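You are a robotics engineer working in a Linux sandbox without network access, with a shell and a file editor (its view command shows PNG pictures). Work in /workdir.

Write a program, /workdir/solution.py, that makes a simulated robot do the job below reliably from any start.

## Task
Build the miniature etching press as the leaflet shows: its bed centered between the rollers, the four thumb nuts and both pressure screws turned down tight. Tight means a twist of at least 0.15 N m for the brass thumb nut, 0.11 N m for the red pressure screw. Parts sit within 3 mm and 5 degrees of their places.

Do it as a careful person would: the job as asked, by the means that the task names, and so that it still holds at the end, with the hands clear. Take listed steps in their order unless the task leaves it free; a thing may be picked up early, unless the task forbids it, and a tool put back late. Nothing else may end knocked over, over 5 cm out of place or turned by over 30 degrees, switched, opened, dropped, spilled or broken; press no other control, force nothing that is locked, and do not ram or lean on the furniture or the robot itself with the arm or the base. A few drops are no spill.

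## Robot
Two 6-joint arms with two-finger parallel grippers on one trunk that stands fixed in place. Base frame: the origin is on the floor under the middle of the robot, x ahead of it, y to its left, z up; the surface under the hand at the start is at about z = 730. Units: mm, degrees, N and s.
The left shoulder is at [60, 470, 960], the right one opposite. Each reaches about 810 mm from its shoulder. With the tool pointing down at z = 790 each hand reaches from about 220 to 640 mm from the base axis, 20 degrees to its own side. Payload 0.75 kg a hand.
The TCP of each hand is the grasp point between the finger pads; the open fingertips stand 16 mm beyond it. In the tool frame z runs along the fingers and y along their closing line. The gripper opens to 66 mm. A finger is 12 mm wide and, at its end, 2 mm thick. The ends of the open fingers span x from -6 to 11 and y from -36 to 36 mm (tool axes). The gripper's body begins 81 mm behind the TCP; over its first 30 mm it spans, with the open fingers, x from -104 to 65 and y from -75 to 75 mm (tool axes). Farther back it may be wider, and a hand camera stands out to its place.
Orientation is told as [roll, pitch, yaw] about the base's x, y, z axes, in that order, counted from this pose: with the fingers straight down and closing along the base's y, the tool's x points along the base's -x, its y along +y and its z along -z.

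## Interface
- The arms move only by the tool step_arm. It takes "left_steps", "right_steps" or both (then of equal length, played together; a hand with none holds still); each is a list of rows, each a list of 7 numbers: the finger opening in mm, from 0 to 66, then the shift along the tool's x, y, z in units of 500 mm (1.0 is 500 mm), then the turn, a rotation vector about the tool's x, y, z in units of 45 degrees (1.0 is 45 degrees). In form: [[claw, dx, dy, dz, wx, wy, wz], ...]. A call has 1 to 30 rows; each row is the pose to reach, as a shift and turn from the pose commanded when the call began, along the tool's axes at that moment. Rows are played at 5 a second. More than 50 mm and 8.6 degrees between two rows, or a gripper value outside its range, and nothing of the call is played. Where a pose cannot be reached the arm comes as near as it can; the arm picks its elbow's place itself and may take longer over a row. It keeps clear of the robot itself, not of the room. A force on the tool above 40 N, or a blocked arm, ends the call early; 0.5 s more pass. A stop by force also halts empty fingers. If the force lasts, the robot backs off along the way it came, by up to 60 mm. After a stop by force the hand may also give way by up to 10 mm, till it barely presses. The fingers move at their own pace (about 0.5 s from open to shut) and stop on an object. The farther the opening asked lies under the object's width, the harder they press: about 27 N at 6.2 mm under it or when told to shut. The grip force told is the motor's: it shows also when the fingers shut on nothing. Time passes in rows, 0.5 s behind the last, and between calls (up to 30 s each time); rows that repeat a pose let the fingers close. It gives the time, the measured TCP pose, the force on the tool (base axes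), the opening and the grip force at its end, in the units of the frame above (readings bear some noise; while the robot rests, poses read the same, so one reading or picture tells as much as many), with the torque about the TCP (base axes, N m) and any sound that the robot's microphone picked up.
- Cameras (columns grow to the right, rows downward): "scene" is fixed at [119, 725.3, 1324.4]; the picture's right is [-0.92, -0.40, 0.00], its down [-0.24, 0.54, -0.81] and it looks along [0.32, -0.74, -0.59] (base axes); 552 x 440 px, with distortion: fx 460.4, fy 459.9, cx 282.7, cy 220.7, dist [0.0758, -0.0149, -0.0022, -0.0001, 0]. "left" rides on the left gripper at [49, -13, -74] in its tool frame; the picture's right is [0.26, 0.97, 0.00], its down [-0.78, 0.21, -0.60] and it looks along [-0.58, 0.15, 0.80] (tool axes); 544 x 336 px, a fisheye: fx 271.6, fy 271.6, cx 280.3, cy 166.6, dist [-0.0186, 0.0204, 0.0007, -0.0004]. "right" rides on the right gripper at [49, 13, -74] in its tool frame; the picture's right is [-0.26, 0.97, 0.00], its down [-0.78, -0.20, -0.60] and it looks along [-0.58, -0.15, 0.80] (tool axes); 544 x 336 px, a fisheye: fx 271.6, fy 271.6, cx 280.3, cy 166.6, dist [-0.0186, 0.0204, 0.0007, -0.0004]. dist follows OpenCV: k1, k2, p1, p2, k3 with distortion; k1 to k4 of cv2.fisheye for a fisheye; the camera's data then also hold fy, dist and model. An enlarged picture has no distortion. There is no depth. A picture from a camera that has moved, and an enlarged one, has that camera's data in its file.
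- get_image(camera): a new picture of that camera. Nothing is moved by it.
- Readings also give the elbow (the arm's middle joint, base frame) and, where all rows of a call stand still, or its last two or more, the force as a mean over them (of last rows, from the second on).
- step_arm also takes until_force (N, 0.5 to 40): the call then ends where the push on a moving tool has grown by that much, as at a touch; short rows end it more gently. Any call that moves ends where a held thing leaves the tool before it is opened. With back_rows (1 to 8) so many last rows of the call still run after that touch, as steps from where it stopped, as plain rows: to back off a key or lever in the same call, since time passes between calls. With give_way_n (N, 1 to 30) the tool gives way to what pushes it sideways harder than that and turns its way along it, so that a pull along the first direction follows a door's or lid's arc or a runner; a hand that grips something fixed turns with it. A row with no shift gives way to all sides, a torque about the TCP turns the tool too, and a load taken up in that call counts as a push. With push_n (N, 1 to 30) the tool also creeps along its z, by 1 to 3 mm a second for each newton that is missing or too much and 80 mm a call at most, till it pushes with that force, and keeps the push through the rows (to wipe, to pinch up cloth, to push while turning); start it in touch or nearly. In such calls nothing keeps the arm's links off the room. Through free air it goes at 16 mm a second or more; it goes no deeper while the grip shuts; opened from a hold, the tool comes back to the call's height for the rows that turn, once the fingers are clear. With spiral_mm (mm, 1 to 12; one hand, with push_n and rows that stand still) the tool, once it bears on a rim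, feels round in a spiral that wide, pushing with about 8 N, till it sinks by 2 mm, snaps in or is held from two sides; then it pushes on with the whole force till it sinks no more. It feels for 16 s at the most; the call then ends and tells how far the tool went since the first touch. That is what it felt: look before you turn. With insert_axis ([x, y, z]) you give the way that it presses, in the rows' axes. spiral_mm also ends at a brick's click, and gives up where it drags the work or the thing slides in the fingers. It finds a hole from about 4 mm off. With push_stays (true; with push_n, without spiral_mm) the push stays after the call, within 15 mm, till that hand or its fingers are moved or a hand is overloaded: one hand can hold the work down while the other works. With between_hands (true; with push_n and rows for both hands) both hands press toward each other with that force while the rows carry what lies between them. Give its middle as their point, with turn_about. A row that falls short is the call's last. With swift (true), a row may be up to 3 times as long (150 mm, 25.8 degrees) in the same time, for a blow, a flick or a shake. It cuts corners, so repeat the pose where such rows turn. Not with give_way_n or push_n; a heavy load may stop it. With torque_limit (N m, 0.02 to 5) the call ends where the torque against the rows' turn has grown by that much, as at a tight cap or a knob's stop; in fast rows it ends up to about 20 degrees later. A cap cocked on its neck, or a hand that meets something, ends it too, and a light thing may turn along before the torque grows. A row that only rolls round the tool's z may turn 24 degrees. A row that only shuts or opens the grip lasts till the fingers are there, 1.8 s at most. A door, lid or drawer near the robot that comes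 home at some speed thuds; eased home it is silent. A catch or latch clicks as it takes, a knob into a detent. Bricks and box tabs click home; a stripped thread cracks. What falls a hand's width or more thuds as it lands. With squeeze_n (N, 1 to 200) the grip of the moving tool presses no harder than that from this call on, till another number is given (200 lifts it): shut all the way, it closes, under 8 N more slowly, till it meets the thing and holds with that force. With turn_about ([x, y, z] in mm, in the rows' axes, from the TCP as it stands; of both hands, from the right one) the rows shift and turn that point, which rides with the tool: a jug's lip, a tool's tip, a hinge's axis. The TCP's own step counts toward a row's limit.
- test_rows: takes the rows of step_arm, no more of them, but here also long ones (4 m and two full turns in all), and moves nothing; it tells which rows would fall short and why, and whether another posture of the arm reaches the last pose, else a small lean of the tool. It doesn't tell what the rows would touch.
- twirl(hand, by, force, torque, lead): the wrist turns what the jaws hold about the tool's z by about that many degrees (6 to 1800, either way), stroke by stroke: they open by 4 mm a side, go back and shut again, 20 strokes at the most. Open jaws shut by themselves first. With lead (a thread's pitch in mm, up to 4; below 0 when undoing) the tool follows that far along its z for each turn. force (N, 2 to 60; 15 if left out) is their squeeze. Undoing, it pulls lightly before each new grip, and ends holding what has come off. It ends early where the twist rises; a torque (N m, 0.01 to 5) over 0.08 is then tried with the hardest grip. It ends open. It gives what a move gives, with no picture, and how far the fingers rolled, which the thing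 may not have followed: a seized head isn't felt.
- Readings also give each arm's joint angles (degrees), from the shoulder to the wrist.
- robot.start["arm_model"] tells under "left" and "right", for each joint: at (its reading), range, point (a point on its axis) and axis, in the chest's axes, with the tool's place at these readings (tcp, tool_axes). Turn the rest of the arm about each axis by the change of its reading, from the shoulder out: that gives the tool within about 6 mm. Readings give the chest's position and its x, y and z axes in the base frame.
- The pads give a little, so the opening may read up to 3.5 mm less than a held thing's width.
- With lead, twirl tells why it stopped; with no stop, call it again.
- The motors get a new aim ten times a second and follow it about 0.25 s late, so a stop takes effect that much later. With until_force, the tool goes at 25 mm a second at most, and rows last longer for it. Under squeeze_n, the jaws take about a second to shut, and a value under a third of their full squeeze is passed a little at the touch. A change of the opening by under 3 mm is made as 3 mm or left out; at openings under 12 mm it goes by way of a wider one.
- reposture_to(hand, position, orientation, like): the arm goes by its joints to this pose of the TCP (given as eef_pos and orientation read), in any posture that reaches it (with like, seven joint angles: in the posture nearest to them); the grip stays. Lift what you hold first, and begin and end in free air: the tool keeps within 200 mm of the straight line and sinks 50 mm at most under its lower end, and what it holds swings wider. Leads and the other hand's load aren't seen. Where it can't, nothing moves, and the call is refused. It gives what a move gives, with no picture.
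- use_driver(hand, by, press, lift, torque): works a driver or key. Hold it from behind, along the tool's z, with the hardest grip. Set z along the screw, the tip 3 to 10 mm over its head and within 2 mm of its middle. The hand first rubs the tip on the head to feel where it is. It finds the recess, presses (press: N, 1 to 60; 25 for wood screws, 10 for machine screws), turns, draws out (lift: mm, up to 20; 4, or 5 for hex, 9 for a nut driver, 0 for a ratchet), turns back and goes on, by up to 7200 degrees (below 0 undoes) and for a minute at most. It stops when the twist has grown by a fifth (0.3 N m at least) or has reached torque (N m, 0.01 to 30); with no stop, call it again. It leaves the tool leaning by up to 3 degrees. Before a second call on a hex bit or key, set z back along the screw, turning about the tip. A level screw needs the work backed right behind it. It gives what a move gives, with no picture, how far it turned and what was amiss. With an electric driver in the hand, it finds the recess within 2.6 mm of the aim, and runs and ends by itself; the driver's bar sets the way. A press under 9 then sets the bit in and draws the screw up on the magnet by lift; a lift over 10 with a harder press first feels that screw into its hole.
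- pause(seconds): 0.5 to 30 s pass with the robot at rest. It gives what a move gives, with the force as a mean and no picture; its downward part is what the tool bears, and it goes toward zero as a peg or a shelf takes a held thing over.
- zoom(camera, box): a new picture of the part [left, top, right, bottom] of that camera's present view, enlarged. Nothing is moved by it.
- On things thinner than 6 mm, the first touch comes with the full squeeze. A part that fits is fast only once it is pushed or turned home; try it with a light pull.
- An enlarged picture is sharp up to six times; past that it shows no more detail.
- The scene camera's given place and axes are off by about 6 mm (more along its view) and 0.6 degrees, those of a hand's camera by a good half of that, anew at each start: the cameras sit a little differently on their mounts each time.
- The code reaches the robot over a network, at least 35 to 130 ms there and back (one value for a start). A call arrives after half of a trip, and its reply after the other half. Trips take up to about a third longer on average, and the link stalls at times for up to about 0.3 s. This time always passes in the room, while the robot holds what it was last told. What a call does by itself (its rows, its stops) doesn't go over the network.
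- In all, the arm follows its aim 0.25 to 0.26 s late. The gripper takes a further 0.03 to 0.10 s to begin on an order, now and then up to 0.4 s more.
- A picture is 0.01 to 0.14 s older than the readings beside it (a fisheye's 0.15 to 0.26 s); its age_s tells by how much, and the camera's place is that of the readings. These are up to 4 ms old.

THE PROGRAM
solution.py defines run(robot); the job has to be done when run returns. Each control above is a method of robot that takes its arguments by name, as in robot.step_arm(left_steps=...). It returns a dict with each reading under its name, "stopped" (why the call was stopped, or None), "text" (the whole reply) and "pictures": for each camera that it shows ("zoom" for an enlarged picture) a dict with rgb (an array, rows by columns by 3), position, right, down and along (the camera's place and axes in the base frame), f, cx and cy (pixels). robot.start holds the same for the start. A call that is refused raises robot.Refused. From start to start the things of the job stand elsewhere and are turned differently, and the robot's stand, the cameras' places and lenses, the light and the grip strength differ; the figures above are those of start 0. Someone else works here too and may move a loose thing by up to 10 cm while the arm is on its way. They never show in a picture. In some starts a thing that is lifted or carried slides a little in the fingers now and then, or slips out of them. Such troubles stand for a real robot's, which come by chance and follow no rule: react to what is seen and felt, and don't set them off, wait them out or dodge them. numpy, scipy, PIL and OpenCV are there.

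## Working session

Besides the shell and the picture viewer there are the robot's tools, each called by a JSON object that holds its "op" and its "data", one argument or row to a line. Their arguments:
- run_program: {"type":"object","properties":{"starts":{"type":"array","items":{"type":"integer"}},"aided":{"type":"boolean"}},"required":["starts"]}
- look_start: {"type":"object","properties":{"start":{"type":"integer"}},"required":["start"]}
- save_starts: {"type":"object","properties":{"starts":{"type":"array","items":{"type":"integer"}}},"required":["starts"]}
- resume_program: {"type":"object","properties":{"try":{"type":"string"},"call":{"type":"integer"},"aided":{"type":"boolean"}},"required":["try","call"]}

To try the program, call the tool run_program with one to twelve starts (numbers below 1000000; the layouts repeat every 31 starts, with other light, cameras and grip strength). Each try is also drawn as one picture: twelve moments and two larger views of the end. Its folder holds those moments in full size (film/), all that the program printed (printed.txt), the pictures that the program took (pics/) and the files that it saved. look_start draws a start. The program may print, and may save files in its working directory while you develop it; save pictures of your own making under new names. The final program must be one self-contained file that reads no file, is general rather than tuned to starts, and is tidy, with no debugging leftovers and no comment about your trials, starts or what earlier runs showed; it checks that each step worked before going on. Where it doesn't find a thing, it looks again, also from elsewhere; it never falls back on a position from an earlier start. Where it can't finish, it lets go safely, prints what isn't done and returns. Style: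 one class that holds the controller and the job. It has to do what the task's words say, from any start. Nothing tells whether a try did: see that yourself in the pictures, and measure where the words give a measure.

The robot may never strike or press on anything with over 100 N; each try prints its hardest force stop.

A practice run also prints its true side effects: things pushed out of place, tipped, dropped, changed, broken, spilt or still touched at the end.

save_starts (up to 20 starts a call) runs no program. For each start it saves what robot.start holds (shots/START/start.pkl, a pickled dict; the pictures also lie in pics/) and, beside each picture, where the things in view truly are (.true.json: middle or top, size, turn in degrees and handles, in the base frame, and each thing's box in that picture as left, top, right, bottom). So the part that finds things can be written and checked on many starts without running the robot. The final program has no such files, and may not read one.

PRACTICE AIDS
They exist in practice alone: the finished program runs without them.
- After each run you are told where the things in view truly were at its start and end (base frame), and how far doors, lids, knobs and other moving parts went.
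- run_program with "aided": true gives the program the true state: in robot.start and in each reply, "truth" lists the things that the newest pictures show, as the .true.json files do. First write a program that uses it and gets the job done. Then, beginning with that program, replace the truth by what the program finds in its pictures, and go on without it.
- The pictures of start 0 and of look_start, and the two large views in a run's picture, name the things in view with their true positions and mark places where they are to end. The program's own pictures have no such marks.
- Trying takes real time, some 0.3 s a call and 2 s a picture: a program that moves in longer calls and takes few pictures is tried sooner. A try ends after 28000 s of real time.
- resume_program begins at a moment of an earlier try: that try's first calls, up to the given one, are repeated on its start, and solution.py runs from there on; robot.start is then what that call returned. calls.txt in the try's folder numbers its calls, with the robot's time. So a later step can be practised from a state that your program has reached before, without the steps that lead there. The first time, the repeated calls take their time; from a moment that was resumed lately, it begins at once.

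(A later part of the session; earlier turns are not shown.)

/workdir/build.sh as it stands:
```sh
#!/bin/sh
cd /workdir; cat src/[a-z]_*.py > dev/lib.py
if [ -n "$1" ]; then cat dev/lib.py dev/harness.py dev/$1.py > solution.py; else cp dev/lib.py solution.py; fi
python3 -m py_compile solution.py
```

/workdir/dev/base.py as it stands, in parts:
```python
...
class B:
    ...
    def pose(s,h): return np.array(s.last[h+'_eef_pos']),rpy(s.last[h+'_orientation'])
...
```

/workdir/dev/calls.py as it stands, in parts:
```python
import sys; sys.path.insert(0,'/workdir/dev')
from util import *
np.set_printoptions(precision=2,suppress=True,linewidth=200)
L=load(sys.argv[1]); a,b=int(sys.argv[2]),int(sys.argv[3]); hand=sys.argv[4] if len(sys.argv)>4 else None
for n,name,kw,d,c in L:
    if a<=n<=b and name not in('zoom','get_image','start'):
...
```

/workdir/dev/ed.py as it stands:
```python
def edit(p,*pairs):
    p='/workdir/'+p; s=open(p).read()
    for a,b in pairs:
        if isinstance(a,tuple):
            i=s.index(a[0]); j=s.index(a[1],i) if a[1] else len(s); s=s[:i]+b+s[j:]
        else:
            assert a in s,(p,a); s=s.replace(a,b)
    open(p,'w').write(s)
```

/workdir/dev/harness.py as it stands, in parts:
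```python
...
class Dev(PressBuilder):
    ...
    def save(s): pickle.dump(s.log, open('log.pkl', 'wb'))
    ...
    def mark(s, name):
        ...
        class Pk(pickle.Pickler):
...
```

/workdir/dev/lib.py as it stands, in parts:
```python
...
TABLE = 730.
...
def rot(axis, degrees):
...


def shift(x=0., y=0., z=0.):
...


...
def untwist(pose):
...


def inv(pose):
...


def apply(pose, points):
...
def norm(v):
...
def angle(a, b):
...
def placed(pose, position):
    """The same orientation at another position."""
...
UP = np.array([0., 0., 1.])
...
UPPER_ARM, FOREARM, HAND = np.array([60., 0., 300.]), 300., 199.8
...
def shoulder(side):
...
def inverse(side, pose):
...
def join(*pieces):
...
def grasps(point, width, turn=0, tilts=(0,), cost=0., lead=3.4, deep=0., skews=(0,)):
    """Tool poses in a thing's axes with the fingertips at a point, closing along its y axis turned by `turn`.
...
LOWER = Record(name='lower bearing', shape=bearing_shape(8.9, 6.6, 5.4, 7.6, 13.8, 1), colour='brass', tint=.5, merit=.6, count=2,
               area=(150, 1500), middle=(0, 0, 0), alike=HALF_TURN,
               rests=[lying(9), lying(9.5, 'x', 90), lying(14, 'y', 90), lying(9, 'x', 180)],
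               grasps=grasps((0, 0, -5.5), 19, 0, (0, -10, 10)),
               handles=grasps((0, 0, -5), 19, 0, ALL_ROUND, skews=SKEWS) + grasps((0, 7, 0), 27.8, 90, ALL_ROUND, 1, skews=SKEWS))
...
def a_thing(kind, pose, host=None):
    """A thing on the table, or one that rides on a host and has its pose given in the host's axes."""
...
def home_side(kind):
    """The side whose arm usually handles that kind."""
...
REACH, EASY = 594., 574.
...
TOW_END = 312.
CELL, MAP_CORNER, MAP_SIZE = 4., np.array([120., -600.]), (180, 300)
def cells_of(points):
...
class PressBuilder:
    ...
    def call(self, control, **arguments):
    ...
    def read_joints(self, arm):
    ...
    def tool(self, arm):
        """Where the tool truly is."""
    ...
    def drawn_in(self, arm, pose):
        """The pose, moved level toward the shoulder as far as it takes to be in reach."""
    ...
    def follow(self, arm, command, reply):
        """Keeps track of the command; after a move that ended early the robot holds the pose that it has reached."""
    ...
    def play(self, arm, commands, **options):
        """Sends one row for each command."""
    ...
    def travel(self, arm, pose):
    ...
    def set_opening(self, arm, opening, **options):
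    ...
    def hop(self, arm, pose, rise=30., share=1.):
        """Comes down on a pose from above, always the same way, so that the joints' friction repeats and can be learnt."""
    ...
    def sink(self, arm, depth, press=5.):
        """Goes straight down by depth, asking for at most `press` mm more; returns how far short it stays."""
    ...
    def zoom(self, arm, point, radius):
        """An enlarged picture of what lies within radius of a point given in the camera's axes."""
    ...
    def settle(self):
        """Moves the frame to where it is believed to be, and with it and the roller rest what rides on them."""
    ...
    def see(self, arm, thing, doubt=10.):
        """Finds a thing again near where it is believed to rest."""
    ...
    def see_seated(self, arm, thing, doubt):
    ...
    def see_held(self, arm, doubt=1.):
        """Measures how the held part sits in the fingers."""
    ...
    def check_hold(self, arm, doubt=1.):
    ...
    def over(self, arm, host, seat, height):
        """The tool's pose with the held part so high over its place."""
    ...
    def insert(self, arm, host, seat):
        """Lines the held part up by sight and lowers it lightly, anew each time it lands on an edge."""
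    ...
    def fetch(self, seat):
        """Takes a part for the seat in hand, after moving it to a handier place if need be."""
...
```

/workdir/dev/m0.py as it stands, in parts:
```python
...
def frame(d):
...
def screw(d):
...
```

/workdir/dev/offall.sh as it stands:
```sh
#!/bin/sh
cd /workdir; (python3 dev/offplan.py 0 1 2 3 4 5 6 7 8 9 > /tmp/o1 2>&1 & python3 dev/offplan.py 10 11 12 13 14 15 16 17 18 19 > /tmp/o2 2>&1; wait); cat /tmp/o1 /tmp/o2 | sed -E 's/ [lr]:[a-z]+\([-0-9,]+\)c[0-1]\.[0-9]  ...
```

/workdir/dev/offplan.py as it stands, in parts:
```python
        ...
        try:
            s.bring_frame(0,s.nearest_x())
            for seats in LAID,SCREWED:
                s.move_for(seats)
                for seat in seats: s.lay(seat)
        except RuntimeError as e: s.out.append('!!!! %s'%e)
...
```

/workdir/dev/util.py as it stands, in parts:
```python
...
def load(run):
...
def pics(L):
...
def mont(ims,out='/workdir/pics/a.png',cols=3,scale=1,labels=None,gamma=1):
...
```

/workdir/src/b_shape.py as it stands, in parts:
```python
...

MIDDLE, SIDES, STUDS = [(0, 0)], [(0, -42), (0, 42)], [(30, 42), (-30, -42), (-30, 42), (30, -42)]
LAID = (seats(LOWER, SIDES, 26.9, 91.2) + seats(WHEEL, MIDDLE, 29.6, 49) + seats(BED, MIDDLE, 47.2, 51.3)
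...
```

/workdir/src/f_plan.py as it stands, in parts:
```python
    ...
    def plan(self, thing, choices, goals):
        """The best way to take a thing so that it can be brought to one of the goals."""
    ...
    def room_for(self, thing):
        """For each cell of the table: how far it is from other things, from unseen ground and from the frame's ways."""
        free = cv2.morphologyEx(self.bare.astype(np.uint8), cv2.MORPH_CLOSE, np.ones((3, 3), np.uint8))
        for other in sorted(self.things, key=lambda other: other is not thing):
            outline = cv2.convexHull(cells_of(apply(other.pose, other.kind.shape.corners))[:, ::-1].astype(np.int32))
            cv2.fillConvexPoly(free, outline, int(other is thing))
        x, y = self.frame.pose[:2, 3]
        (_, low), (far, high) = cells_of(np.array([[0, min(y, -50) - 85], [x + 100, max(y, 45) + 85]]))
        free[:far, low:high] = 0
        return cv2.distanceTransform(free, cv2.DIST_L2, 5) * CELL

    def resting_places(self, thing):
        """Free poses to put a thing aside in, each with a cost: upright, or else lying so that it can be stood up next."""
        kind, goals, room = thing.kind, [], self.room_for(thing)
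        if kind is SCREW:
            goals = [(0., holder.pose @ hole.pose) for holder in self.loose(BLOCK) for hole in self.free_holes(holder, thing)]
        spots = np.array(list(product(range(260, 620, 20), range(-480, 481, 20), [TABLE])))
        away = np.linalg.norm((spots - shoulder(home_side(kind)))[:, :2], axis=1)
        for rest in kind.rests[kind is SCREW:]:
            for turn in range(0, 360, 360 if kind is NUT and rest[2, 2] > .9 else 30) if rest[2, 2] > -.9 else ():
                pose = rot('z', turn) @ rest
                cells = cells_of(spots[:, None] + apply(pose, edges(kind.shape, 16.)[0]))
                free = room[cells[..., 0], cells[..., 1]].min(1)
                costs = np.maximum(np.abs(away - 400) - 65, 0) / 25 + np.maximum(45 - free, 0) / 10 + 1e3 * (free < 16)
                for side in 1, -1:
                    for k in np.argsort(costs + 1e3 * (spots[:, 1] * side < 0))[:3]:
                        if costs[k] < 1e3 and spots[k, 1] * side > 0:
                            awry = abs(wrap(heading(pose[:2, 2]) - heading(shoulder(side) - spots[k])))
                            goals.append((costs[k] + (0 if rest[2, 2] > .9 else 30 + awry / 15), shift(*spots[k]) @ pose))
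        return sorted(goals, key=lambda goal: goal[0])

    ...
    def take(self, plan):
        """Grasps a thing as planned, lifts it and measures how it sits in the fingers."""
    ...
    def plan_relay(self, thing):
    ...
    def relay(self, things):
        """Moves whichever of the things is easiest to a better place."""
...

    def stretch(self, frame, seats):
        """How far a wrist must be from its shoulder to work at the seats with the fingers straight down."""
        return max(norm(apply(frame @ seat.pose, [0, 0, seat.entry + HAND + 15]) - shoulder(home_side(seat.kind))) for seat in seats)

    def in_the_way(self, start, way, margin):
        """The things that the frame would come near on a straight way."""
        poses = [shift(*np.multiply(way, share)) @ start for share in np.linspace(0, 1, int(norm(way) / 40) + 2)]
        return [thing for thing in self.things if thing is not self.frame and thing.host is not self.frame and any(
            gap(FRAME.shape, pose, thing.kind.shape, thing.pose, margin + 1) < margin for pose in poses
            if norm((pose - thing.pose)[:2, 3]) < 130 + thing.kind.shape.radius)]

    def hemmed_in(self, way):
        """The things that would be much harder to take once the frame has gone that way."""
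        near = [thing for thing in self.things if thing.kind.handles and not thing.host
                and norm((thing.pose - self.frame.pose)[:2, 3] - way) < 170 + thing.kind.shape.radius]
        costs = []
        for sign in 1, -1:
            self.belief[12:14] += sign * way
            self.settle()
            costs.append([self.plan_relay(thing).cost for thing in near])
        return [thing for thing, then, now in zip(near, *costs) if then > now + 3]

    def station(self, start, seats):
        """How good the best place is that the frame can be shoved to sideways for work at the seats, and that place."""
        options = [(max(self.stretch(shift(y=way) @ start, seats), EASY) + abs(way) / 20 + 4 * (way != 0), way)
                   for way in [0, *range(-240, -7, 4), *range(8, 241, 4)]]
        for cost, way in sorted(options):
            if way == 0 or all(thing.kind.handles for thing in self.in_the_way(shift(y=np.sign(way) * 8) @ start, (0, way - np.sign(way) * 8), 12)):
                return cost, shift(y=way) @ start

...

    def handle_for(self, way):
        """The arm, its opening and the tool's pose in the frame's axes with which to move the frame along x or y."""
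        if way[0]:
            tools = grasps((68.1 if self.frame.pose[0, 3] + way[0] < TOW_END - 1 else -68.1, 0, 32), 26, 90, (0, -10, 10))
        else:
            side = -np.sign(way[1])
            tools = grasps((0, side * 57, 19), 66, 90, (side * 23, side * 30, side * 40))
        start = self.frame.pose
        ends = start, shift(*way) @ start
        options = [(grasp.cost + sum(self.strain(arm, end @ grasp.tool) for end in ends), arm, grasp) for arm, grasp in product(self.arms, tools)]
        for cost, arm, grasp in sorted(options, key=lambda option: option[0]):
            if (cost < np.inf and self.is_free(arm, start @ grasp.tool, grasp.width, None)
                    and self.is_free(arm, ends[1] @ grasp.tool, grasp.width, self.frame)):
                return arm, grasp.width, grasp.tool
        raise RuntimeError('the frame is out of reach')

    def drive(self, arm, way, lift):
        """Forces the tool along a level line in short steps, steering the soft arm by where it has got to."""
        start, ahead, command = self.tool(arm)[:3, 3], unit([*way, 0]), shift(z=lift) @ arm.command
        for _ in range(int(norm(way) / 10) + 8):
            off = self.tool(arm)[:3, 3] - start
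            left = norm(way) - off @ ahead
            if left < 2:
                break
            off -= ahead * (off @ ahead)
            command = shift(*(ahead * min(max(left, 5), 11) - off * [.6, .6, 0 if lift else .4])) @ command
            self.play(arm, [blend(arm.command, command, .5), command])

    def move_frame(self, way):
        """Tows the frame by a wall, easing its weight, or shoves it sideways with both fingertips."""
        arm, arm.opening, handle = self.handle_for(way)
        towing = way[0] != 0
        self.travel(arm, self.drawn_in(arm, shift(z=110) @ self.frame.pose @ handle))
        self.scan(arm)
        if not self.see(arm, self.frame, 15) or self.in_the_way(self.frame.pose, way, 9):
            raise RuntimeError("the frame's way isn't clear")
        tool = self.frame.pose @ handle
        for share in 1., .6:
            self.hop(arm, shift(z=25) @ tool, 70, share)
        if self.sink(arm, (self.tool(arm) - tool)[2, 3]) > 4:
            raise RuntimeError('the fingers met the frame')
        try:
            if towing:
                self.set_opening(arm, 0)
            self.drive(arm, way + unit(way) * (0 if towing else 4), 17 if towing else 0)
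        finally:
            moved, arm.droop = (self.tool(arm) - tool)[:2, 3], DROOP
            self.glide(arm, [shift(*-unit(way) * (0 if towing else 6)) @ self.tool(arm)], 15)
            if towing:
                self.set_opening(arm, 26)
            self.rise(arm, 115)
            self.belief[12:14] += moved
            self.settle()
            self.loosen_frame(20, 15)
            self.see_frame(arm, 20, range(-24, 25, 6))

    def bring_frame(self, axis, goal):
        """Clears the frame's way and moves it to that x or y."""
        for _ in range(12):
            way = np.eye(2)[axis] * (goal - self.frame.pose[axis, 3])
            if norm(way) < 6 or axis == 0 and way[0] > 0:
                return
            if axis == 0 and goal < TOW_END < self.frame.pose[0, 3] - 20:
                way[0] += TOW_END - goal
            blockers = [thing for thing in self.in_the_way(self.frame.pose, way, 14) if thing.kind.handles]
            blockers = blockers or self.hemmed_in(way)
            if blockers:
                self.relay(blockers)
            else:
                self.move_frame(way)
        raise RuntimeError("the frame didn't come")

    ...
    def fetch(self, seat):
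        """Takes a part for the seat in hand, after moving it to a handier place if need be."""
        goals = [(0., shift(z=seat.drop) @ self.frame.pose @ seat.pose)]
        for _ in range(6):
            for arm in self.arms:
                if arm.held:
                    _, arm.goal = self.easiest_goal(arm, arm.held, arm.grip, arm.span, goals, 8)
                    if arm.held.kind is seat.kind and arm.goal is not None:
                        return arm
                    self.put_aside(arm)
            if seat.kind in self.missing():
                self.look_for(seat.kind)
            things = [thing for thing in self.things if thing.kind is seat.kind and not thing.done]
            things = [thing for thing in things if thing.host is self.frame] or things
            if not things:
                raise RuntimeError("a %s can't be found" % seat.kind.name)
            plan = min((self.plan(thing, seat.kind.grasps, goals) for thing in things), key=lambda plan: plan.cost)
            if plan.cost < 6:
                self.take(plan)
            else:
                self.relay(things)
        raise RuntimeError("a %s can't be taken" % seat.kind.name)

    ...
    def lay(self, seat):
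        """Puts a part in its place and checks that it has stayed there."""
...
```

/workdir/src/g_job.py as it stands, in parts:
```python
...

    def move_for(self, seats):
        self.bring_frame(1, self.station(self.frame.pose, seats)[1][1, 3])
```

```bash
cd /workdir && cat > /tmp/e.py <<'E'
exec(open('/workdir/dev/ed.py').read())
edit('src/f_plan.py',(('    def stretch(self, frame, seats):','    def in_the_way'),'''    def stretch(self, frame):
        """How far a wrist must be from its shoulder to work at all seats; a hand may lean a little unless it has to screw."""
        return max(norm(apply(frame @ seat.pose, [0, 0, seat.entry + HAND + 15]) - shoulder(home_side(seat.kind))) - lean
                   for seats, lean in ((LAID, 12), (SCREWED, 0)) for seat in seats)

'''),
(('    def station(self, start, seats):','    def handle_for'),'''    def station(self, start):
        """How good the best place to work is that the frame can be shoved to sideways, and its y."""
        options = [(max(self.stretch(shift(y=way) @ start), EASY) + abs(way) / 20 + 6 * (way != 0), way)
                   for way in [0, *range(-240, -7, 4), *range(8, 241, 4)]]
        for cost, way in sorted(options):
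            first = np.sign(way) * 8
            if way == 0 or all(thing.kind.handles for thing in self.in_the_way(shift(y=first) @ start, (0, way - first), 12)):
                return cost, start[1, 3] + way

    def nearest_x(self):
        """How near the robot the frame is best brought, without leaving the table."""
        edge = MAP_CORNER[0] + CELL * np.argmax(self.bare.sum(1) > self.bare.sum(1).max() / 3)
        options = [(self.station(placed(self.frame.pose, [x, self.frame.pose[1, 3], TABLE]))[0] - x / 4, x)
                   for x in {max(x, edge + 62) for x in (TOW_END, 298, 284, 270)}]
        return min(min(options)[1], self.frame.pose[0, 3])

'''),
('tools = grasps((0, side * 57, 19), 66','tools = grasps((0, side * 59, 21), 66'),
('''            command = shift(*(ahead * min(max(left, 5), 11) - off * [.6, .6, 0 if lift else .4])) @ command
''','''            ease = 0 if lift else np.clip(.5 * (self.reading[arm.name + '_ft_force'][2] + 1) - .4 * off[2], -5, 7)
            command = shift(*(ahead * min(max(left, 5), 11) - off * [.6, .6, 0] + ease * UP)) @ command
'''),
('''        for share in 1., .6:
            self.hop(arm, shift(z=25) @ tool, 70, share)
''','''        self.hop(arm, self.drawn_in(arm, shift(z=80) @ tool), 20)
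        for _ in range(2):
            self.hop(arm, shift(z=25) @ tool, 70, .6)
'''),
('(0 if towing else 4), 17','(0 if towing else 6), 17'),
('''        (_, low), (far, high) = cells_of(np.array([[0, min(y, -50) - 85], [x + 100, max(y, 45) + 85]]))''',
'''        (_, low), (far, high) = cells_of(np.array([[0, min(y, -25) - 95], [x + 105, max(y, 0) + 85]]))'''))
edit('src/g_job.py',('''    def move_for(self, seats):
        self.bring_frame(1, self.station(self.frame.pose, seats)[1][1, 3])''','''    def place_frame(self):
        """Brings the frame to where both hands reach it with the fingers straight down."""
        self.bring_frame(0, self.nearest_x())
        self.bring_frame(1, self.station(self.frame.pose)[1])'''))
edit('dev/offplan.py',('''            s.bring_frame(0,s.nearest_x())
            for seats in LAID,SCREWED:
                s.move_for(seats)
                for seat in seats: s.lay(seat)''','''            s.place_frame()
            for seat in LAID+SCREWED: s.lay(seat)'''))
E
python3 /tmp/e.py; ./build.sh x13; cat dev/offall.sh; time sh dev/offall.sh
```

```text
#!/bin/sh
cd /workdir; (python3 dev/offplan.py 0 1 2 3 4 5 6 7 8 9 > /tmp/o1 2>&1 & python3 dev/offplan.py 10 11 12 13 14 15 16 17 18 19 > /tmp/o2 2>&1; wait); cat /tmp/o1 /tmp/o2 | sed -E 's/ [lr]:[a-z]+\([-0-9,]+\)c[0-1]\.[0-9] t[0-9]+ r5[0-7][0-9] t[0-9]+/ ./g; s/ [lr]:[a-z]+\([-0-9,]+\)c[0-1]\.[0-9] t[0-9]+ r4[0-9][0-9] t[0-9]+/ ./g; s/ [lr]:[a-z]+\([-0-9,]+\)c[0-2]\.[0-9] t[0-9]+ ASIDE\([-0-9,]+\)/ A/g'
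0 [515  30] 3s A FRAME l->[338.  30.] FRAME l->[338. -14.] l:lower(520,480)c1.4 t10 r580 t10 A . . . . l:upper(547,237)c1.4 t10 r586 t10 . l:bridg(509,373)c1.4 t10 r586 t10 . r:thumb(333,-214)c1.3 t0 r594 t0 . . . . r:press(482,-220)c0.8 t0 r583 t0
1 [515.  30.] 2s A FRAME l->[338.  30.] FRAME l->[338. -14.] l:lower(529,379)c1.3 t10 r583 t10 . . . r:plain(648,-158)c2.3 t30 r539 t0 l:upper(406,282)c1.5 t10 r586 t10 l:upper(739,252)c18.0 t50 ASIDE(380,360,741) . l:bridg(560,136)c2.0 t10 r586 t10 l:bridg(659,422)c3.3 t20 ASIDE(400,460,735) . r:thumb(371,-202)c1.3 t0 r594 t0 . . . . r:press(490,-243)c0.8 t0 r583 t0
2 [465. -70.] 4s A FRAME r->[312. -70.] FRAME r->[298. -70.] FRAME r->[298. -14.] . . . . . . l:upper(637,230)c2.6 t10 r529 t10 . . . . . . . .
3 [ 515 -120] 3s FRAME r->[ 338. -120.] A FRAME r->[338. -16.] l:lower(339,243)c1.4 t10 r585 t10 . . l:bed(570,10)c10.3 t30 ASIDE(420,340,734) . . l:upper(440,260)c1.5 t10 r588 t10 . l:bridg(406,170)c1.6 t10 r588 t10 l:bridg(627,130)c10.8 t40 ASIDE(420,280,735) . r:thumb(518,-334)c1.3 t0 r592 t0 . . . . r:press(483,-482)c0.8 t0 r581 t0
4 [415  30] 6s FRAME l->[312.  30.] FRAME l->[298.  30.] A FRAME l->[298. -14.] . . . . . . . l:bridg(229,309)c1.3 t0 r586 t0 l:bridg(562,87)c3.4 t20 ASIDE(280,200,735) . . . A . A . . .
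5 [465  80] 6s FRAME l->[312.  80.] FRAME l->[298.  80.] A A FRAME l->[298. -16.] . l:lower(716,293)c5.8 t30 ASIDE(400,160,739) . . . . . . . . . . . . . .
6 [515.  30.] 3s A FRAME l->[338.  30.] FRAME l->[338. -14.] l:lower(341,293)c1.4 t10 r580 t10 A . . . . l:upper(412,298)c1.4 t10 r586 t10 . l:bridg(311,165)c1.4 t10 r586 t10 . r:thumb(400,-380)c1.3 t0 r594 t0 . . . . r:press(480,-271)c0.8 t0 r583 t0
7 [515. -20.] 3s FRAME r->[338. -20.] l:lower(595,275)c1.5 t10 r589 t10 . . . . l:upper(680,246)c4.4 t30 ASIDE(400,280,741) l:upper(400,280)c1.6 t10 r591 t10 l:upper(708,188)c8.0 t40 ASIDE(440,260,741) . l:bridg(521,353)c1.7 t10 r592 t10 . r:thumb(440,-123)c1.1 t0 r589 t0 . . A . . .
8 [465  80] 4s A A FRAME l->[312.  80.] FRAME l->[298.  80.] A FRAME l->[298. -16.] . A . . . . . l:upper(533,-29)c7.9 t40 ASIDE(440,220,741) . . . . . . . . .
9 [515.  30.] 9s A r:lower(482,-65)c10.5 t10 ASIDE(320,-160,739) FRAME l->[338.  30.] A l:lower(320,-160)c6.5 t30 ASIDE(400,380,739) FRAME l->[338. -14.] l:lower(510,390)c1.3 t10 r583 t10 . . . . l:upper(355,284)c1.5 t10 r586 t10 A . l:bridg(520,460)c1.4 t10 r586 t10 . r:thumb(397,-149)c1.3 t0 r594 t0 . . . . r:press(508,-169)c31.6 t3 ASIDE(400,-420,737) r:press(400,-420)c8.7 t26 ASIDE(487,-305,758) r:press(487,-305)c0.8 t0 r583 t0
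10 [465. -70.] 4s A A FRAME r->[312. -70.] FRAME r->[298. -70.] FRAME r->[298. -14.] . . . . . . A . . . . . . . . .
11 [515 -20] 3s A A FRAME r->[338. -20.] l:lower(519,220)c1.5 t10 r589 t10 A . . . . l:upper(400,440)c1.6 t10 r591 t10 . l:bridg(334,307)c1.7 t10 r592 t10 . r:thumb(314,-201)c1.1 t0 r589 t0 . . . . .
12 [415. -20.] 4s A l:lower(238,-39)c4.4 t10 ASIDE(420,440,739) FRAME r->[312. -20.] FRAME r->[284. -20.] . . . . . . . . . . . . . . .
13 [415 -20] 4s A FRAME r->[312. -20.] FRAME r->[284. -20.] . l:lower(546,-9)c5.1 t30 ASIDE(420,220,739) . . . . . . . A . . . . . . .
14 [415  80] 6s A FRAME l->[312.  80.] FRAME l->[284.  80.] A A FRAME l->[284.  -8.] l:lower(562,-19)c7.7 t40 ASIDE(360,180,739) . l:lower(720,297)c8.7 t40 ASIDE(360,160,739) . . . . . A . . . . . . . . .
15 [465.  80.] 4s A A FRAME l->[312.  80.] FRAME l->[298.  80.] FRAME l->[298. -16.] . l:lower(688,289)c3.1 t20 ASIDE(440,360,739) . . . . . . . . . . . . . .
16 [515 -20] 7s A A FRAME r->[338. -20.] l:lower(380,320)c1.5 t10 r589 t10 . . . . l:upper(443,132)c1.7 t10 r591 t10 . l:bridg(490,380)c1.6 t10 r592 t10 r:bridg(385,-110)c11.7 t20 ASIDE(520,-20,735) r:bridg(520,-20)c11.0 t20 ASIDE(520,-20,735) r:bridg(520,-20)c11.0 t20 ASIDE(520,-20,735) r:bridg(520,-20)c11.0 t20 ASIDE(520,-20,735) r:bridg(520,-20)c11.0 t20 ASIDE(520,-20,735) r:bridg(520,-20)c11.0 t20 ASIDE(520,-20,735) !!!! a bridge can't be taken
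17 [465.  30.] 3s A FRAME l->[312.  30.] FRAME l->[298.  30.] A FRAME l->[298. -14.] . A . . . . . l:upper(594,2)c15.5 t40 ASIDE(460,460,741) . . . . . . . . .
18 [415.  80.] 3s A FRAME l->[312.  80.] FRAME l->[284.  80.] A A FRAME l->[284.  -8.] . . . . . . . . . . . . . . .
19 [515.  80.] 3s A A FRAME l->[338.  80.] A FRAME l->[338. -16.] l:lower(550,417)c1.3 t10 r585 t10 . . . r:plain(639,-122)c2.9 t31 r505 t10 l:upper(663,381)c2.4 t10 r588 t10 l:upper(690,285)c4.5 t30 ASIDE(380,280,741) . l:bridg(420,480)c1.5 t10 r588 t10 . r:thumb(380,-280)c1.3 t0 r592 t0 . . . . r:press(460,-170)c6.2 t33 ASIDE(471,-318,758) r:press(471,-318)c0.8 t0 r581 t0
real	0m43.511s
user	1m24.681s
sys	0m0.275s
```

```bash
cd /workdir && cat > /tmp/e.py <<'E'
exec(open('/workdir/dev/ed.py').read())
edit('src/f_plan.py',('edge + 62','edge + 50'),
('''        away = np.linalg.norm((spots - shoulder(home_side(kind)))[:, :2], axis=1)
''','''        away = np.min([np.linalg.norm((spots - shoulder(side))[:, :2], axis=1) for side in (-1, home_side(kind))], axis=0)
'''),
('''            plan = min((self.plan(thing, seat.kind.grasps, goals) for thing in things), key=lambda plan: plan.cost)
            if plan.cost < 6:
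                self.take(plan)
''','''            plans = [plan for plan in (self.plan(thing, seat.kind.grasps, goals) for thing in things) if plan.cost < 6]
            if plans:
                self.take(min(plans, key=lambda plan: plan.cost - plan.thing.pose[1, 3] * seat.pose[1, 3] / 2000))
'''))
edit('src/b_shape.py',('[(30, 42), (-30, -42), (-30, 42), (30, -42)]','[(30, 42), (-30, 42), (30, -42), (-30, -42)]'))
E
python3 /tmp/e.py; ./build.sh x13; sed -i 's/r5\[0-7\]\[0-9\]/r5[0-8][0-9]/' dev/offall.sh; time sh dev/offall.sh
```

```text
0 [515  30] 3s A FRAME l->[326.  30.] FRAME l->[326. -14.] . A . . . . . . . . . . . . . .
1 [515.  30.] 2s A FRAME l->[326.  30.] FRAME l->[326. -14.] . . . . r:plain(648,-158)c2.3 t30 r533 t0 . l:upper(739,252)c18.2 t50 ASIDE(460,300,741) . . l:bridg(659,422)c3.3 t20 ASIDE(440,480,735) . . . . . . .
2 [465. -70.] 3s A FRAME r->[312. -70.] FRAME r->[298. -70.] FRAME r->[298. -14.] . . . . . . l:upper(637,230)c2.6 t10 r529 t10 . . . . . . . .
3 [ 515 -120] 3s FRAME r->[ 326. -120.] A FRAME r->[326. -16.] . . . r:bed(570,10)c6.8 t20 ASIDE(420,-200,734) . . . . . l:bridg(627,130)c10.8 t40 ASIDE(440,300,735) . . . . . . .
4 [415  30] 6s FRAME l->[312.  30.] FRAME l->[298.  30.] A FRAME l->[298. -14.] . . . . . . . . l:bridg(562,87)c3.4 t20 ASIDE(280,200,735) . . . A . A . . .
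5 [465  80] 6s FRAME l->[312.  80.] FRAME l->[298.  80.] A A FRAME l->[298. -16.] . l:lower(716,293)c5.8 t30 ASIDE(400,160,739) . . . . . . . . . . . . . .
6 [515.  30.] 3s A FRAME l->[326.  30.] FRAME l->[326. -14.] . A . . . . . . . . . . . . . .
7 [515. -20.] 3s FRAME r->[326. -20.] . . . . . l:upper(680,246)c4.4 t30 ASIDE(340,280,741) . l:upper(708,188)c7.9 t40 ASIDE(420,180,741) . . . . . . . . .
8 [465  80] 4s A A FRAME l->[312.  80.] FRAME l->[298.  80.] A FRAME l->[298. -16.] . A . . . . . r:upper(533,-29)c3.8 t20 ASIDE(380,-300,741) . . . . . . . . .
9 [515.  30.] 3s A A FRAME l->[326.  30.] A FRAME l->[326. -14.] . . . . . . A . . . . . . . . r:press(508,-169)c31.1 t3 ASIDE(380,-280,737) r:press(380,-280)c8.7 t26 ASIDE(487,-305,758) .
10 [465. -70.] 3s A A FRAME r->[312. -70.] FRAME r->[298. -70.] FRAME r->[298. -14.] . . . . . . A . . . . . . . . .
11 [515 -20] 3s A A FRAME r->[326. -20.] . A . . . . . . . . . . . . . .
12 [415. -20.] 3s A A FRAME r->[312. -20.] FRAME r->[284. -20.] . . . . . . . . . . . . . . .
13 [415 -20] 4s A FRAME r->[312. -20.] FRAME r->[284. -20.] . l:lower(546,-9)c5.1 t30 ASIDE(500,320,739) . . . . . . . A . . . . . . .
14 [415  80] 6s A FRAME l->[312.  80.] FRAME l->[284.  80.] A A FRAME l->[284.  -8.] r:lower(562,-19)c5.7 t30 ASIDE(280,-200,739) . l:lower(720,297)c8.7 t40 ASIDE(460,360,739) . . . . . A . . . . . . . . .
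15 [465.  80.] 4s A A FRAME l->[312.  80.] FRAME l->[298.  80.] FRAME l->[298. -16.] . l:lower(688,289)c3.2 t20 ASIDE(420,360,739) . . . . . . . . . . . . . .
16 [515 -20] 2s A A FRAME r->[326. -20.] . . . . . . . . . . . . . . .
17 [465.  30.] 4s A FRAME l->[312.  30.] FRAME l->[298.  30.] A FRAME l->[298. -14.] . A . . . . . l:upper(594,2)c15.5 t40 ASIDE(380,240,741) . . . . . . . . .
18 [415.  80.] 4s A FRAME l->[312.  80.] FRAME l->[284.  80.] A A FRAME l->[284.  -8.] . . . . . . . . . . . . . . .
19 [515.  80.] 4s A A FRAME l->[326.  80.] FRAME l->[326. -16.] . . . . r:plain(639,-122)c2.9 t31 r499 t10 l:upper(663,381)c2.2 t10 r583 t10 l:upper(690,285)c4.5 t30 ASIDE(460,280,741) . . . . . . !!!! the thumb nut is out of reach
real	0m37.337s
user	1m12.115s
sys	0m0.134s
```

```bash
cd /workdir && cat > /tmp/e.py <<'E'
exec(open('/workdir/dev/ed.py').read())
edit('src/f_plan.py',(('    def hemmed_in','    def station'),'''    def hemmed_in(self, way):
        """The things that would be much harder to take once the frame has gone that way and the press is built."""
        near = [thing for thing in self.things if thing.kind.handles and not thing.host
                and norm((thing.pose - self.frame.pose)[:2, 3] - way) < 170 + thing.kind.shape.radius]
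        now, things = [self.plan_relay(thing).cost for thing in near], self.things
        self.things = things + [a_thing(seat.kind, seat.pose, self.frame) for seat in LAID + SCREWED if seat.kind is not LOWER]
        self.belief[12:14] += way
        self.settle()
        then = [self.plan_relay(thing).cost for thing in near]
        self.things = things
        self.belief[12:14] -= way
        self.settle()
        return [thing for thing, before, after in zip(near, now, then) if after > before + 3]

'''),
(('        for _ in range(12):\n            way','        raise RuntimeError("the frame didn'),'''        for _ in range(16):
            way = np.eye(2)[axis] * (goal - self.frame.pose[axis, 3])
            if norm(way) < 6 or axis == 0 and way[0] > 0:
                way = np.zeros(2)
            elif axis == 0 and goal < TOW_END < self.frame.pose[0, 3] - 20:
                way[0] += TOW_END - goal
            blockers = [thing for thing in self.in_the_way(self.frame.pose, way, 14) if thing.kind.handles] or self.hemmed_in(way)
            if blockers:
                self.relay(blockers)
            elif way.any():
                self.move_frame(way)
            else:
                return
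'''))
E
python3 /tmp/e.py; ./build.sh x13; time sh dev/offall.sh
```

```text
0 [515  30] 4s A FRAME l->[326.  30.] FRAME l->[326. -14.] . A . . . . . . . . . . . . . .
1 [515.  30.] 3s A FRAME l->[326.  30.] FRAME l->[326. -14.] . . . . r:plain(648,-158)c2.3 t30 r533 t0 . l:upper(739,252)c18.2 t50 ASIDE(460,300,741) . . l:bridg(659,422)c3.3 t20 ASIDE(440,480,735) . . . . . . .
2 [465. -70.] 5s A FRAME r->[312. -70.] FRAME r->[298. -70.] FRAME r->[298. -14.] . . . . . . l:upper(637,230)c2.6 t10 r529 t10 . . . . . . . .
3 [ 515 -120] 4s FRAME r->[ 326. -120.] A FRAME r->[326. -16.] . . . r:bed(570,10)c6.8 t20 ASIDE(420,-200,734) . . . . . l:bridg(627,130)c10.8 t40 ASIDE(440,300,735) . . . . . . .
4 [415  30] 9s FRAME l->[312.  30.] FRAME l->[298.  30.] A FRAME l->[298. -14.] . . . . . . . . l:bridg(562,87)c3.4 t20 ASIDE(280,200,735) . . . A . A . . .
5 [465  80] 8s FRAME l->[312.  80.] FRAME l->[298.  80.] A A FRAME l->[298. -16.] . l:lower(716,293)c5.8 t30 ASIDE(400,160,739) . . . . . . . . . . . . . .
6 [515.  30.] 5s A FRAME l->[326.  30.] FRAME l->[326. -14.] . A . . . . . . . . . . . . . .
7 [515. -20.] 6s FRAME r->[326. -20.] . . . . . l:upper(680,246)c4.4 t30 ASIDE(340,280,741) . l:upper(708,188)c7.9 t40 ASIDE(420,180,741) . . . . . . . . .
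8 [465  80] 5s A A FRAME l->[312.  80.] FRAME l->[298.  80.] A FRAME l->[298. -16.] . A . . . . . r:upper(533,-29)c3.8 t20 ASIDE(380,-300,741) . . . . . . . . .
9 [515.  30.] 5s A A FRAME l->[326.  30.] A FRAME l->[326. -14.] . . . . . . A . . . . . . . . r:press(508,-169)c31.1 t3 ASIDE(380,-280,737) r:press(380,-280)c8.7 t26 ASIDE(487,-305,758) .
10 [465. -70.] 5s A A FRAME r->[312. -70.] FRAME r->[298. -70.] FRAME r->[298. -14.] . . . . . . A . . . . . . . . .
11 [515 -20] 5s A A FRAME r->[326. -20.] . A . . . . . . . . . . . . . .
12 [415. -20.] 5s A A FRAME r->[312. -20.] FRAME r->[284. -20.] . . . . . . . . . . . . . . .
13 [415 -20] 7s A FRAME r->[312. -20.] A FRAME r->[284. -20.] . l:lower(546,-9)c5.1 t30 ASIDE(480,280,739) . . . . . . . . . . . . . .
14 [415  80] 8s A FRAME l->[312.  80.] FRAME l->[284.  80.] A A FRAME l->[284.  -8.] r:lower(562,-19)c5.7 t30 ASIDE(280,-200,739) . l:lower(720,297)c8.7 t40 ASIDE(460,360,739) . . . . . A . . . . . . . . .
15 [465.  80.] 6s A A FRAME l->[312.  80.] FRAME l->[298.  80.] FRAME l->[298. -16.] . l:lower(688,289)c3.2 t20 ASIDE(420,360,739) . . . . . . . . . . . . . .
16 [515 -20] 4s A A FRAME r->[326. -20.] . . . . . . . . . . . . . . .
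17 [465.  30.] 5s A FRAME l->[312.  30.] FRAME l->[298.  30.] A FRAME l->[298. -14.] . A . . . . . l:upper(594,2)c15.5 t40 ASIDE(380,240,741) . . . . . . . . .
18 [415.  80.] 5s A FRAME l->[312.  80.] FRAME l->[284.  80.] A A FRAME l->[284.  -8.] . . . . . . . . . . . . . . .
19 [515.  80.] 6s A A FRAME l->[326.  80.] A FRAME l->[326. -16.] . . . . r:plain(639,-122)c2.9 t31 r499 t10 l:upper(663,381)c2.2 t10 r583 t10 l:upper(690,285)c4.5 t30 ASIDE(460,280,741) . . . . . . . . r:press(460,-170)c6.2 t33 ASIDE(471,-318,758) .
real	0m58.315s
user	1m51.630s
sys	0m0.188s
```

```bash
cd /workdir && head -3 runs/028_start5/calls.txt; sed -n '488,492p' runs/028_start5/calls.txt; wc -l runs/028_start5/calls.txt; cat > dev/x14.py <<'E'
def txt(r): return ' '.join(l for l in r['text'].split('\n') if not l.startswith(('left_','right_','t:','chest')))[:400]
def run(robot):
    s=Dev(robot,'028_start5/state_490')
    try:
        seat=SCREWED[3]
        arm=s.fetch(seat); thing=arm.held; host=s.frame
        s.travel(arm, s.drawn_in(arm, s.over(arm, host, seat, seat.entry + 40)))
        for attempt in range(12):
            if attempt<2 or attempt%3==0:
                s.check_hold(arm); s.see(arm,host,2 if attempt else 12)
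            miss=s.miss(arm,host,seat)
            if attempt and norm(miss[:2])<.8: break
            s.hop(arm,s.over(arm,host,seat,seat.entry+3),30,.5 if attempt else 1.)
        s.mark('above')
        print('miss',s.miss(arm,host,seat),'grip',untwist(arm.grip)[:3])
        for k in range(6):
            s.play(arm,[shift(z=-2)@arm.command]); print('down',s.miss(arm,host,seat),s.reading['right_ft_force'])
        s.mark('on')
        s.see_held(arm); s.see(arm,host,2); print('miss',s.miss(arm,host,seat))
        for k in range(3):
            r=s.call('twirl',hand='right',by=360,lead=1.); print(txt(r)); print(r['t'],'miss',s.miss(arm,host,seat),r['right_ft_force'],r['right_moment'],r['right_gripper_width'],r['right_joint angles'])
            v=s.zoom(arm,apply(inv(arm.eye),arm.grip[:3,3]),25)
    except RuntimeError as e: print('gave up',e)
    finally: s.save()
E
./build.sh x14
```

```text
1 1.7 s reposture_to
2 3.3 s reposture_to
3 4.4 s step_arm
488 611.3 s step_arm
489 611.4 s zoom
490 611.6 s zoom
491 612.8 s step_arm
492 614.7 s reposture_to
568 runs/028_start5/calls.txt
```

{"op": "resume_program", "data": {
  "try": "028_start5",
  "call": 490
}}

```text
start 5: the program ran to its end; ended at 808 s after 41 calls; force stops 0; side effects: ep bridge0 is still touched; picture: runs/029_start5/film.png
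truly, at the start (base frame, mm): handwheel roller middle [513.0, -127.0, 755.0], turned -85.0 degrees; miniature press bed middle [485.0, 263.0, 734.0], turned -87.0 degrees; plain steel roller middle [580.0, -111.0, 755.0], turned -85.0 degrees; brass lower bearing middle [320.0, 248.0, 739.0], turned -75.0 degrees; black upper bearing middle [315.0, 191.0, 741.0], turned 168.0 degrees; press bridge middle [462.0, 406.0, 736.0], turned -91.0 degrees; brass lower bearing middle [716.0, 293.0, 739.0], turned -24.0 degrees; black upper bearing middle [268.0, 264.0, 741.0], turned 30.0 degrees; press bridge middle [573.0, 346.0, 736.0], turned 120.0 degrees; brass thumb nut middle [363.0, -53.0, 737.0], turned -129.0 degrees; brass thumb nut middle [283.0, -79.0, 737.0], turned -77.0 degrees; red pressure screw middle [434.0, -236.0, 758.0], turned -99.0 degrees; brass thumb nut middle [324.0, -166.0, 737.0], turned -5.0 degrees; brass thumb nut middle [366.0, -112.0, 737.0], turned -97.0 degrees; red pressure screw middle [426.0, -288.0, 758.0], turned -99.0 degrees; screw block middle [430.0, -262.0, 741.0], turned -99.0 degrees
truly, at the end (base frame, mm): handwheel roller middle [313.0, 31.0, 760.0], turned -86.0 degrees; miniature press bed middle [309.0, 42.0, 777.0], turned -86.0 degrees; plain steel roller middle [313.0, 41.0, 794.0], turned -86.0 degrees; brass lower bearing middle [315.0, 0.0, 757.0], turned -86.0 degrees; black upper bearing middle [310.0, 84.0, 797.0], turned -86.0 degrees; press bridge middle [316.0, 0.0, 818.0], turned -86.0 degrees; brass lower bearing middle [309.0, 84.0, 757.0], turned -86.0 degrees; black upper bearing middle [316.0, 0.0, 797.0], turned 94.0 degrees; press bridge middle [309.0, 84.0, 818.0], turned 94.0 degrees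; brass thumb nut middle [363.0, -53.0, 737.0], turned -129.0 degrees; brass thumb nut middle [283.0, -79.0, 737.0], turned -77.0 degrees; red pressure screw middle [434.0, -236.0, 758.0], turned -99.0 degrees; brass thumb nut middle [285.0, -3.0, 835.0], turned -129.0 degrees; brass thumb nut middle [366.0, -112.0, 737.0], turned -97.0 degrees; red pressure screw middle [426.0, -288.0, 758.0], turned -99.0 degrees; miniature press frame middle [312.0, 41.0, 782.0], turned -86.0 degrees
miss [ 0.23 -0.54 15.09 -0.14  0.05 -0.  ] grip [ 3.16  0.23 15.99]
down [-0.23 -0.65 13.28 -0.15  0.2  -0.  ] [0.5, 3.6, 1.6]
down [-0.54 -0.85 10.68 -0.15  0.2  -0.  ] [0.5, 0.8, 2.6]
down [-0.76 -1.18  9.57 -0.22  0.27 -0.  ] [-2.8, -3.1, 4.3]
down [-0.76 -1.18  9.57 -0.22  0.27 -0.  ] [-2.5, -3.2, 5.9]
down [-0.76 -1.08  9.57 -0.22  0.27 -0.  ] [-1.5, -3.5, 9.2]
down [-0.76 -1.08  9.57 -0.22  0.27 -0.  ] [-2.1, -2.7, 10.9]
miss [-0.76 -1.11  9.42 -0.7   0.04 -0.  ]
fingers rolled: 118.0 strokes: 6
722.4 miss [-11.06   9.34  -4.42   3.     2.48   0.  ] [-2.2, 2.6, 4.0] [-0.09, 0.07, -0.11] 65.5 [64.1, 39.8, 0.0, 71.9, 4.0, 68.1, 156.6]
528 STOP twirl the arm has no room for the strokes
fingers rolled: 3.0 strokes: 3 stopped: the arm has no room for the strokes
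747.7 miss [ 1.76  2.64 -3.4   3.05  2.08  0.  ] [3.7, 6.7, 3.9] [-0.17, 0.03, 0.05] 19.1 [62.6, 39.8, 0.0, 71.6, 4.2, 68.7, 175.3]
fingers rolled: 2.0 strokes: 2
808.0 miss [-0.97  5.57 -1.54  3.58  3.03  0.  ] [3.8, 8.0, 3.1] [-0.15, -0.02, 0.02] 65.8 [62.5, 40.0, 0.0, 70.9, 5.4, 69.3, 175.0]
```

```bash
cd /workdir && python3 dev/calls.py 029 518 531 right | cut -c1-420; python3 - <<'E'
import sys; sys.path.insert(0,'/workdir/dev')
from util import *
L=load('029'); P=pics(L); ks=[k for k in P if isinstance(k,int) and k>=514]
print(ks); mont([P[k]['rgb'] for k in ks],cols=4,scale=.6,labels=ks)
print([e for e in L if e[1]=='twirl'][0][3]['text'])
E
```

```text
518 step_arm right {'right_steps': (array([ 0.  ,  0.04, -0.11,  2.  ,  0.  ,  0.  ,  0.  ]), 1)} 
     648.0 [287.4, -3.9, 859.6] [3.0, -0.2, 47.6] F [0.5, 3.6, 1.6] M [-0.18, 0.09, -0.09] w 18.8 33.0 q [62.9, 38.1, 0.0, 71.4, 3.0, 69.6, 14.2] right joints allow a turn about the tool's z of: [160.0, -190.0]
519 step_arm right {'right_steps': (array([ 0.  ,  0.04, -0.11,  2.  ,  0.  ,  0.  ,  0.  ]), 1)} 
     648.8 [287.1, -4.1, 857.0] [3.0, -0.2, 47.6] F [0.5, 0.8, 2.6] M [-0.1, 0.1, -0.13] w 18.8 32.5 q [62.9, 38.3, 0.0, 71.6, 3.0, 69.2, 14.2] right joints allow a turn about the tool's z of: [160.0, -190.0]
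520 step_arm right {'right_steps': (array([ 0.  ,  0.04, -0.11,  2.  ,  0.  ,  0.  ,  0.  ]), 1)} 
     649.6 [286.9, -4.4, 855.9] [3.0, -0.1, 47.6] F [-2.8, -3.1, 4.3] M [-0.06, 0.0, -0.04] w 18.8 32.6 q [62.9, 38.4, 0.0, 71.7, 3.0, 69.1, 14.2] right joints allow a turn about the tool's z of: [160.0, -190.0]
521 step_arm right {'right_steps': (array([ 0.  ,  0.04, -0.11,  2.  ,  0.  ,  0.  ,  0.  ]), 1)} 
     650.4 [286.9, -4.4, 855.9] [3.0, -0.1, 47.6] F [-2.5, -3.2, 5.9] M [-0.17, 0.08, -0.1] w 18.8 32.9 q [62.9, 38.4, 0.0, 71.7, 3.0, 69.1, 14.2] right joints allow a turn about the tool's z of: [160.0, -190.0]
522 step_arm right {'right_steps': (array([ 0.  ,  0.04, -0.11,  2.  ,  0.  ,  0.  ,  0.  ]), 1)} 
     651.2 [286.9, -4.3, 855.9] [3.0, -0.1, 47.6] F [-1.5, -3.5, 9.2] M [-0.25, 0.18, -0.09] w 18.8 33.1 q [62.9, 38.4, 0.0, 71.7, 3.0, 69.1, 14.2] right joints allow a turn about the tool's z of: [160.0, -190.0]
523 step_arm right {'right_steps': (array([ 0.  ,  0.04, -0.11,  2.  ,  0.  ,  0.  ,  0.  ]), 1)} 
     652.0 [286.9, -4.3, 855.9] [3.0, -0.1, 47.6] F [-2.1, -2.7, 10.9] M [-0.31, 0.19, -0.1] w 18.8 33.2 q [62.9, 38.4, 0.0, 71.7, 3.0, 69.1, 14.2] right joints allow a turn about the tool's z of: [160.0, -190.0]
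526 twirl right {'by': 360, 'lead': 1.0} 
     722.4 [274.5, 0.9, 842.1] [-3.4, 1.6, -94.2] F [-2.2, 2.6, 4.0] M [-0.09, 0.07, -0.11] w 65.5 0.1 q [64.1, 39.8, 0.0, 71.9, 4.0, 68.1, 156.6] fingers rolled: 118.0 strokes: 6
528 twirl right {'by': 360, 'lead': 1.0} 
     747.7 [286.2, -5.4, 843.2] [-3.9, 0.0, -114.3] F [3.7, 6.7, 3.9] M [-0.17, 0.03, 0.05] w 19.1 12.2 q [62.6, 39.8, 0.0, 71.6, 4.2, 68.7, 175.3] fingers rolled: 3.0 strokes: 3 stopped: the arm has no room for the strokes
530 twirl right {'by': 360, 'lead': 1.0} 
     808.0 [283.8, -2.5, 845.2] [-5.0, 0.1, -114.5] F [3.8, 8.0, 3.1] M [-0.15, -0.02, 0.02] w 65.8 0.1 q [62.5, 40.0, 0.0, 70.9, 5.4, 69.3, 175.0] fingers rolled: 2.0 strokes: 2
[516, 517, 524, 525, 527, 529, 531]
t: 722.4
left_eef_pos: [335.9, 448.0, 960.0]
left_orientation: [0.2, -0.7, 1.9]
left_ft_force: [5.6, -1.4, 0.0]
left_mean force: [5.61, -1.58, 0.72]
left_moment: [0.03, 0.04, 0.05]
left_gripper_width: 22.3
left_gripper_force: 0.0
left_joint angles: [4.8, -12.4, 0.0, 123.1, -0.3, 68.7, 6.7]
left_elbow: [54.0, 470.8, 1266.0]
right_eef_pos: [274.5, 0.9, 842.1]
right_orientation: [-3.4, 1.6, -94.2]
right_ft_force: [-2.2, 2.6, 4.0]
right_mean force: [-1.71, 2.76, 3.61]
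right_moment: [-0.09, 0.07, -0.11]
right_gripper_width: 65.5
right_gripper_force: 0.1
right_joint angles: [64.1, 39.8, 0.0, 71.9, 4.0, 68.1, 156.6]
right_elbow: [164.0, -256.0, 1152.0]
chest position: [-0.1, 0.2, 960.1]
chest axes: [[1.0, 0.0, 0.0001], [0.0, 1.0, 0.0], [-0.0001, 0.0, 1.0]]
fingers rolled: 118.0
strokes: 6
```

View /workdir/pics/a.png

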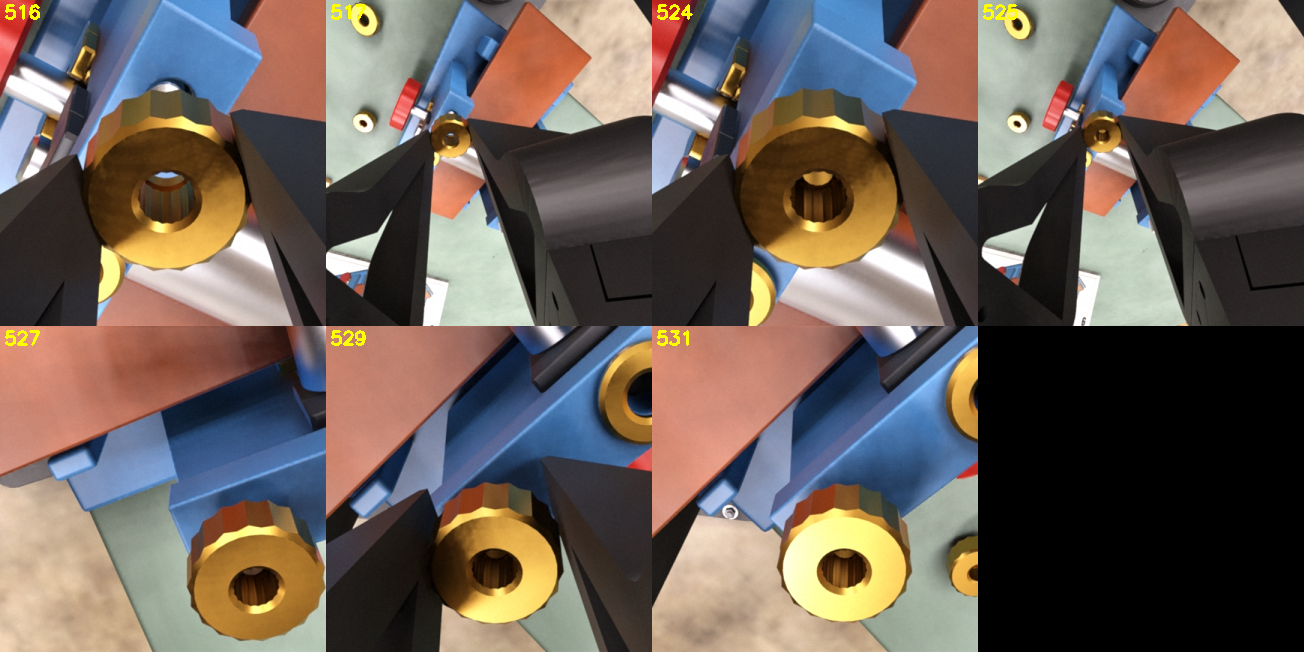

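```bash
cd /workdir && ls runs/029_start5/*.pkl; cat > dev/x14.py <<'E'
def txt(r): return ' '.join(l for l in r['text'].split('\n') if not l.startswith(('left_','right_','t:','chest')))[:400]
def roll(s,arm,deg,step=23.,**o):
    n=int(abs(deg)/step)+1
    rows=[[float(arm.opening),0,0,0,0,0,deg*(k+1)/n/45] for k in range(n)]
    r=s.call('step_arm',**{arm.name+'_steps':rows},**o); s.follow(arm,arm.command@rot('z',deg),r); return r
def run(robot):
    s=Dev(robot,'029_start5/state_517')
    try:
        seat=SCREWED[3]; arm=s.right; thing=arm.held; host=s.frame
        def rep(tag):
            R=s.reading; tip=apply(inv(host.pose@seat.pose)@s.tool(arm),[0,0,16])
            print('%-6s'%tag,'t %.0f'%R['t'],'tip',tip,'dq',s.read_joints(arm)-inverse(arm.side,arm.command),'q7 %.0f'%R['right_joint angles'][6],'F',R['right_ft_force'],'Mz',R['right_moment'][2],'w',R['right_gripper_width'],R['right_gripper_force'],R.get('sound') or '')
        s.sink(arm,9,0); rep('sunk')
        roll(s,arm,140); rep('turned')
        arm.held=None; thing.host=host; thing.seat=shift(z=9)@seat.pose; s.settle()
        for k in range(7):
            s.set_opening(arm,32); rep('open')
            roll(s,arm,-300); rep('back')
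            ok=s.see(arm,host,2),s.see_seated(arm,thing,3); print('   nut',ok,(thing.seat-seat.pose)[:3,3],angle(thing.seat[:3,2],UP))
            tip=apply(inv(host.pose@seat.pose)@s.tool(arm),[0,0,16]); dz=(thing.seat-seat.pose)[2,3]-1-tip[2]
            arm.opening=16; s.play(arm,[shift(z=np.clip(dz,-2,2))@arm.command]*3); rep('shut')
            roll(s,arm,300); rep('turned')
        s.set_opening(arm,32); s.mark('end')
    except RuntimeError as e: print('gave up',e)
    finally: s.save()
E
./build.sh x14
```

```text
runs/029_start5/log.pkl
runs/029_start5/state_517.pkl
runs/029_start5/state_523.pkl
```

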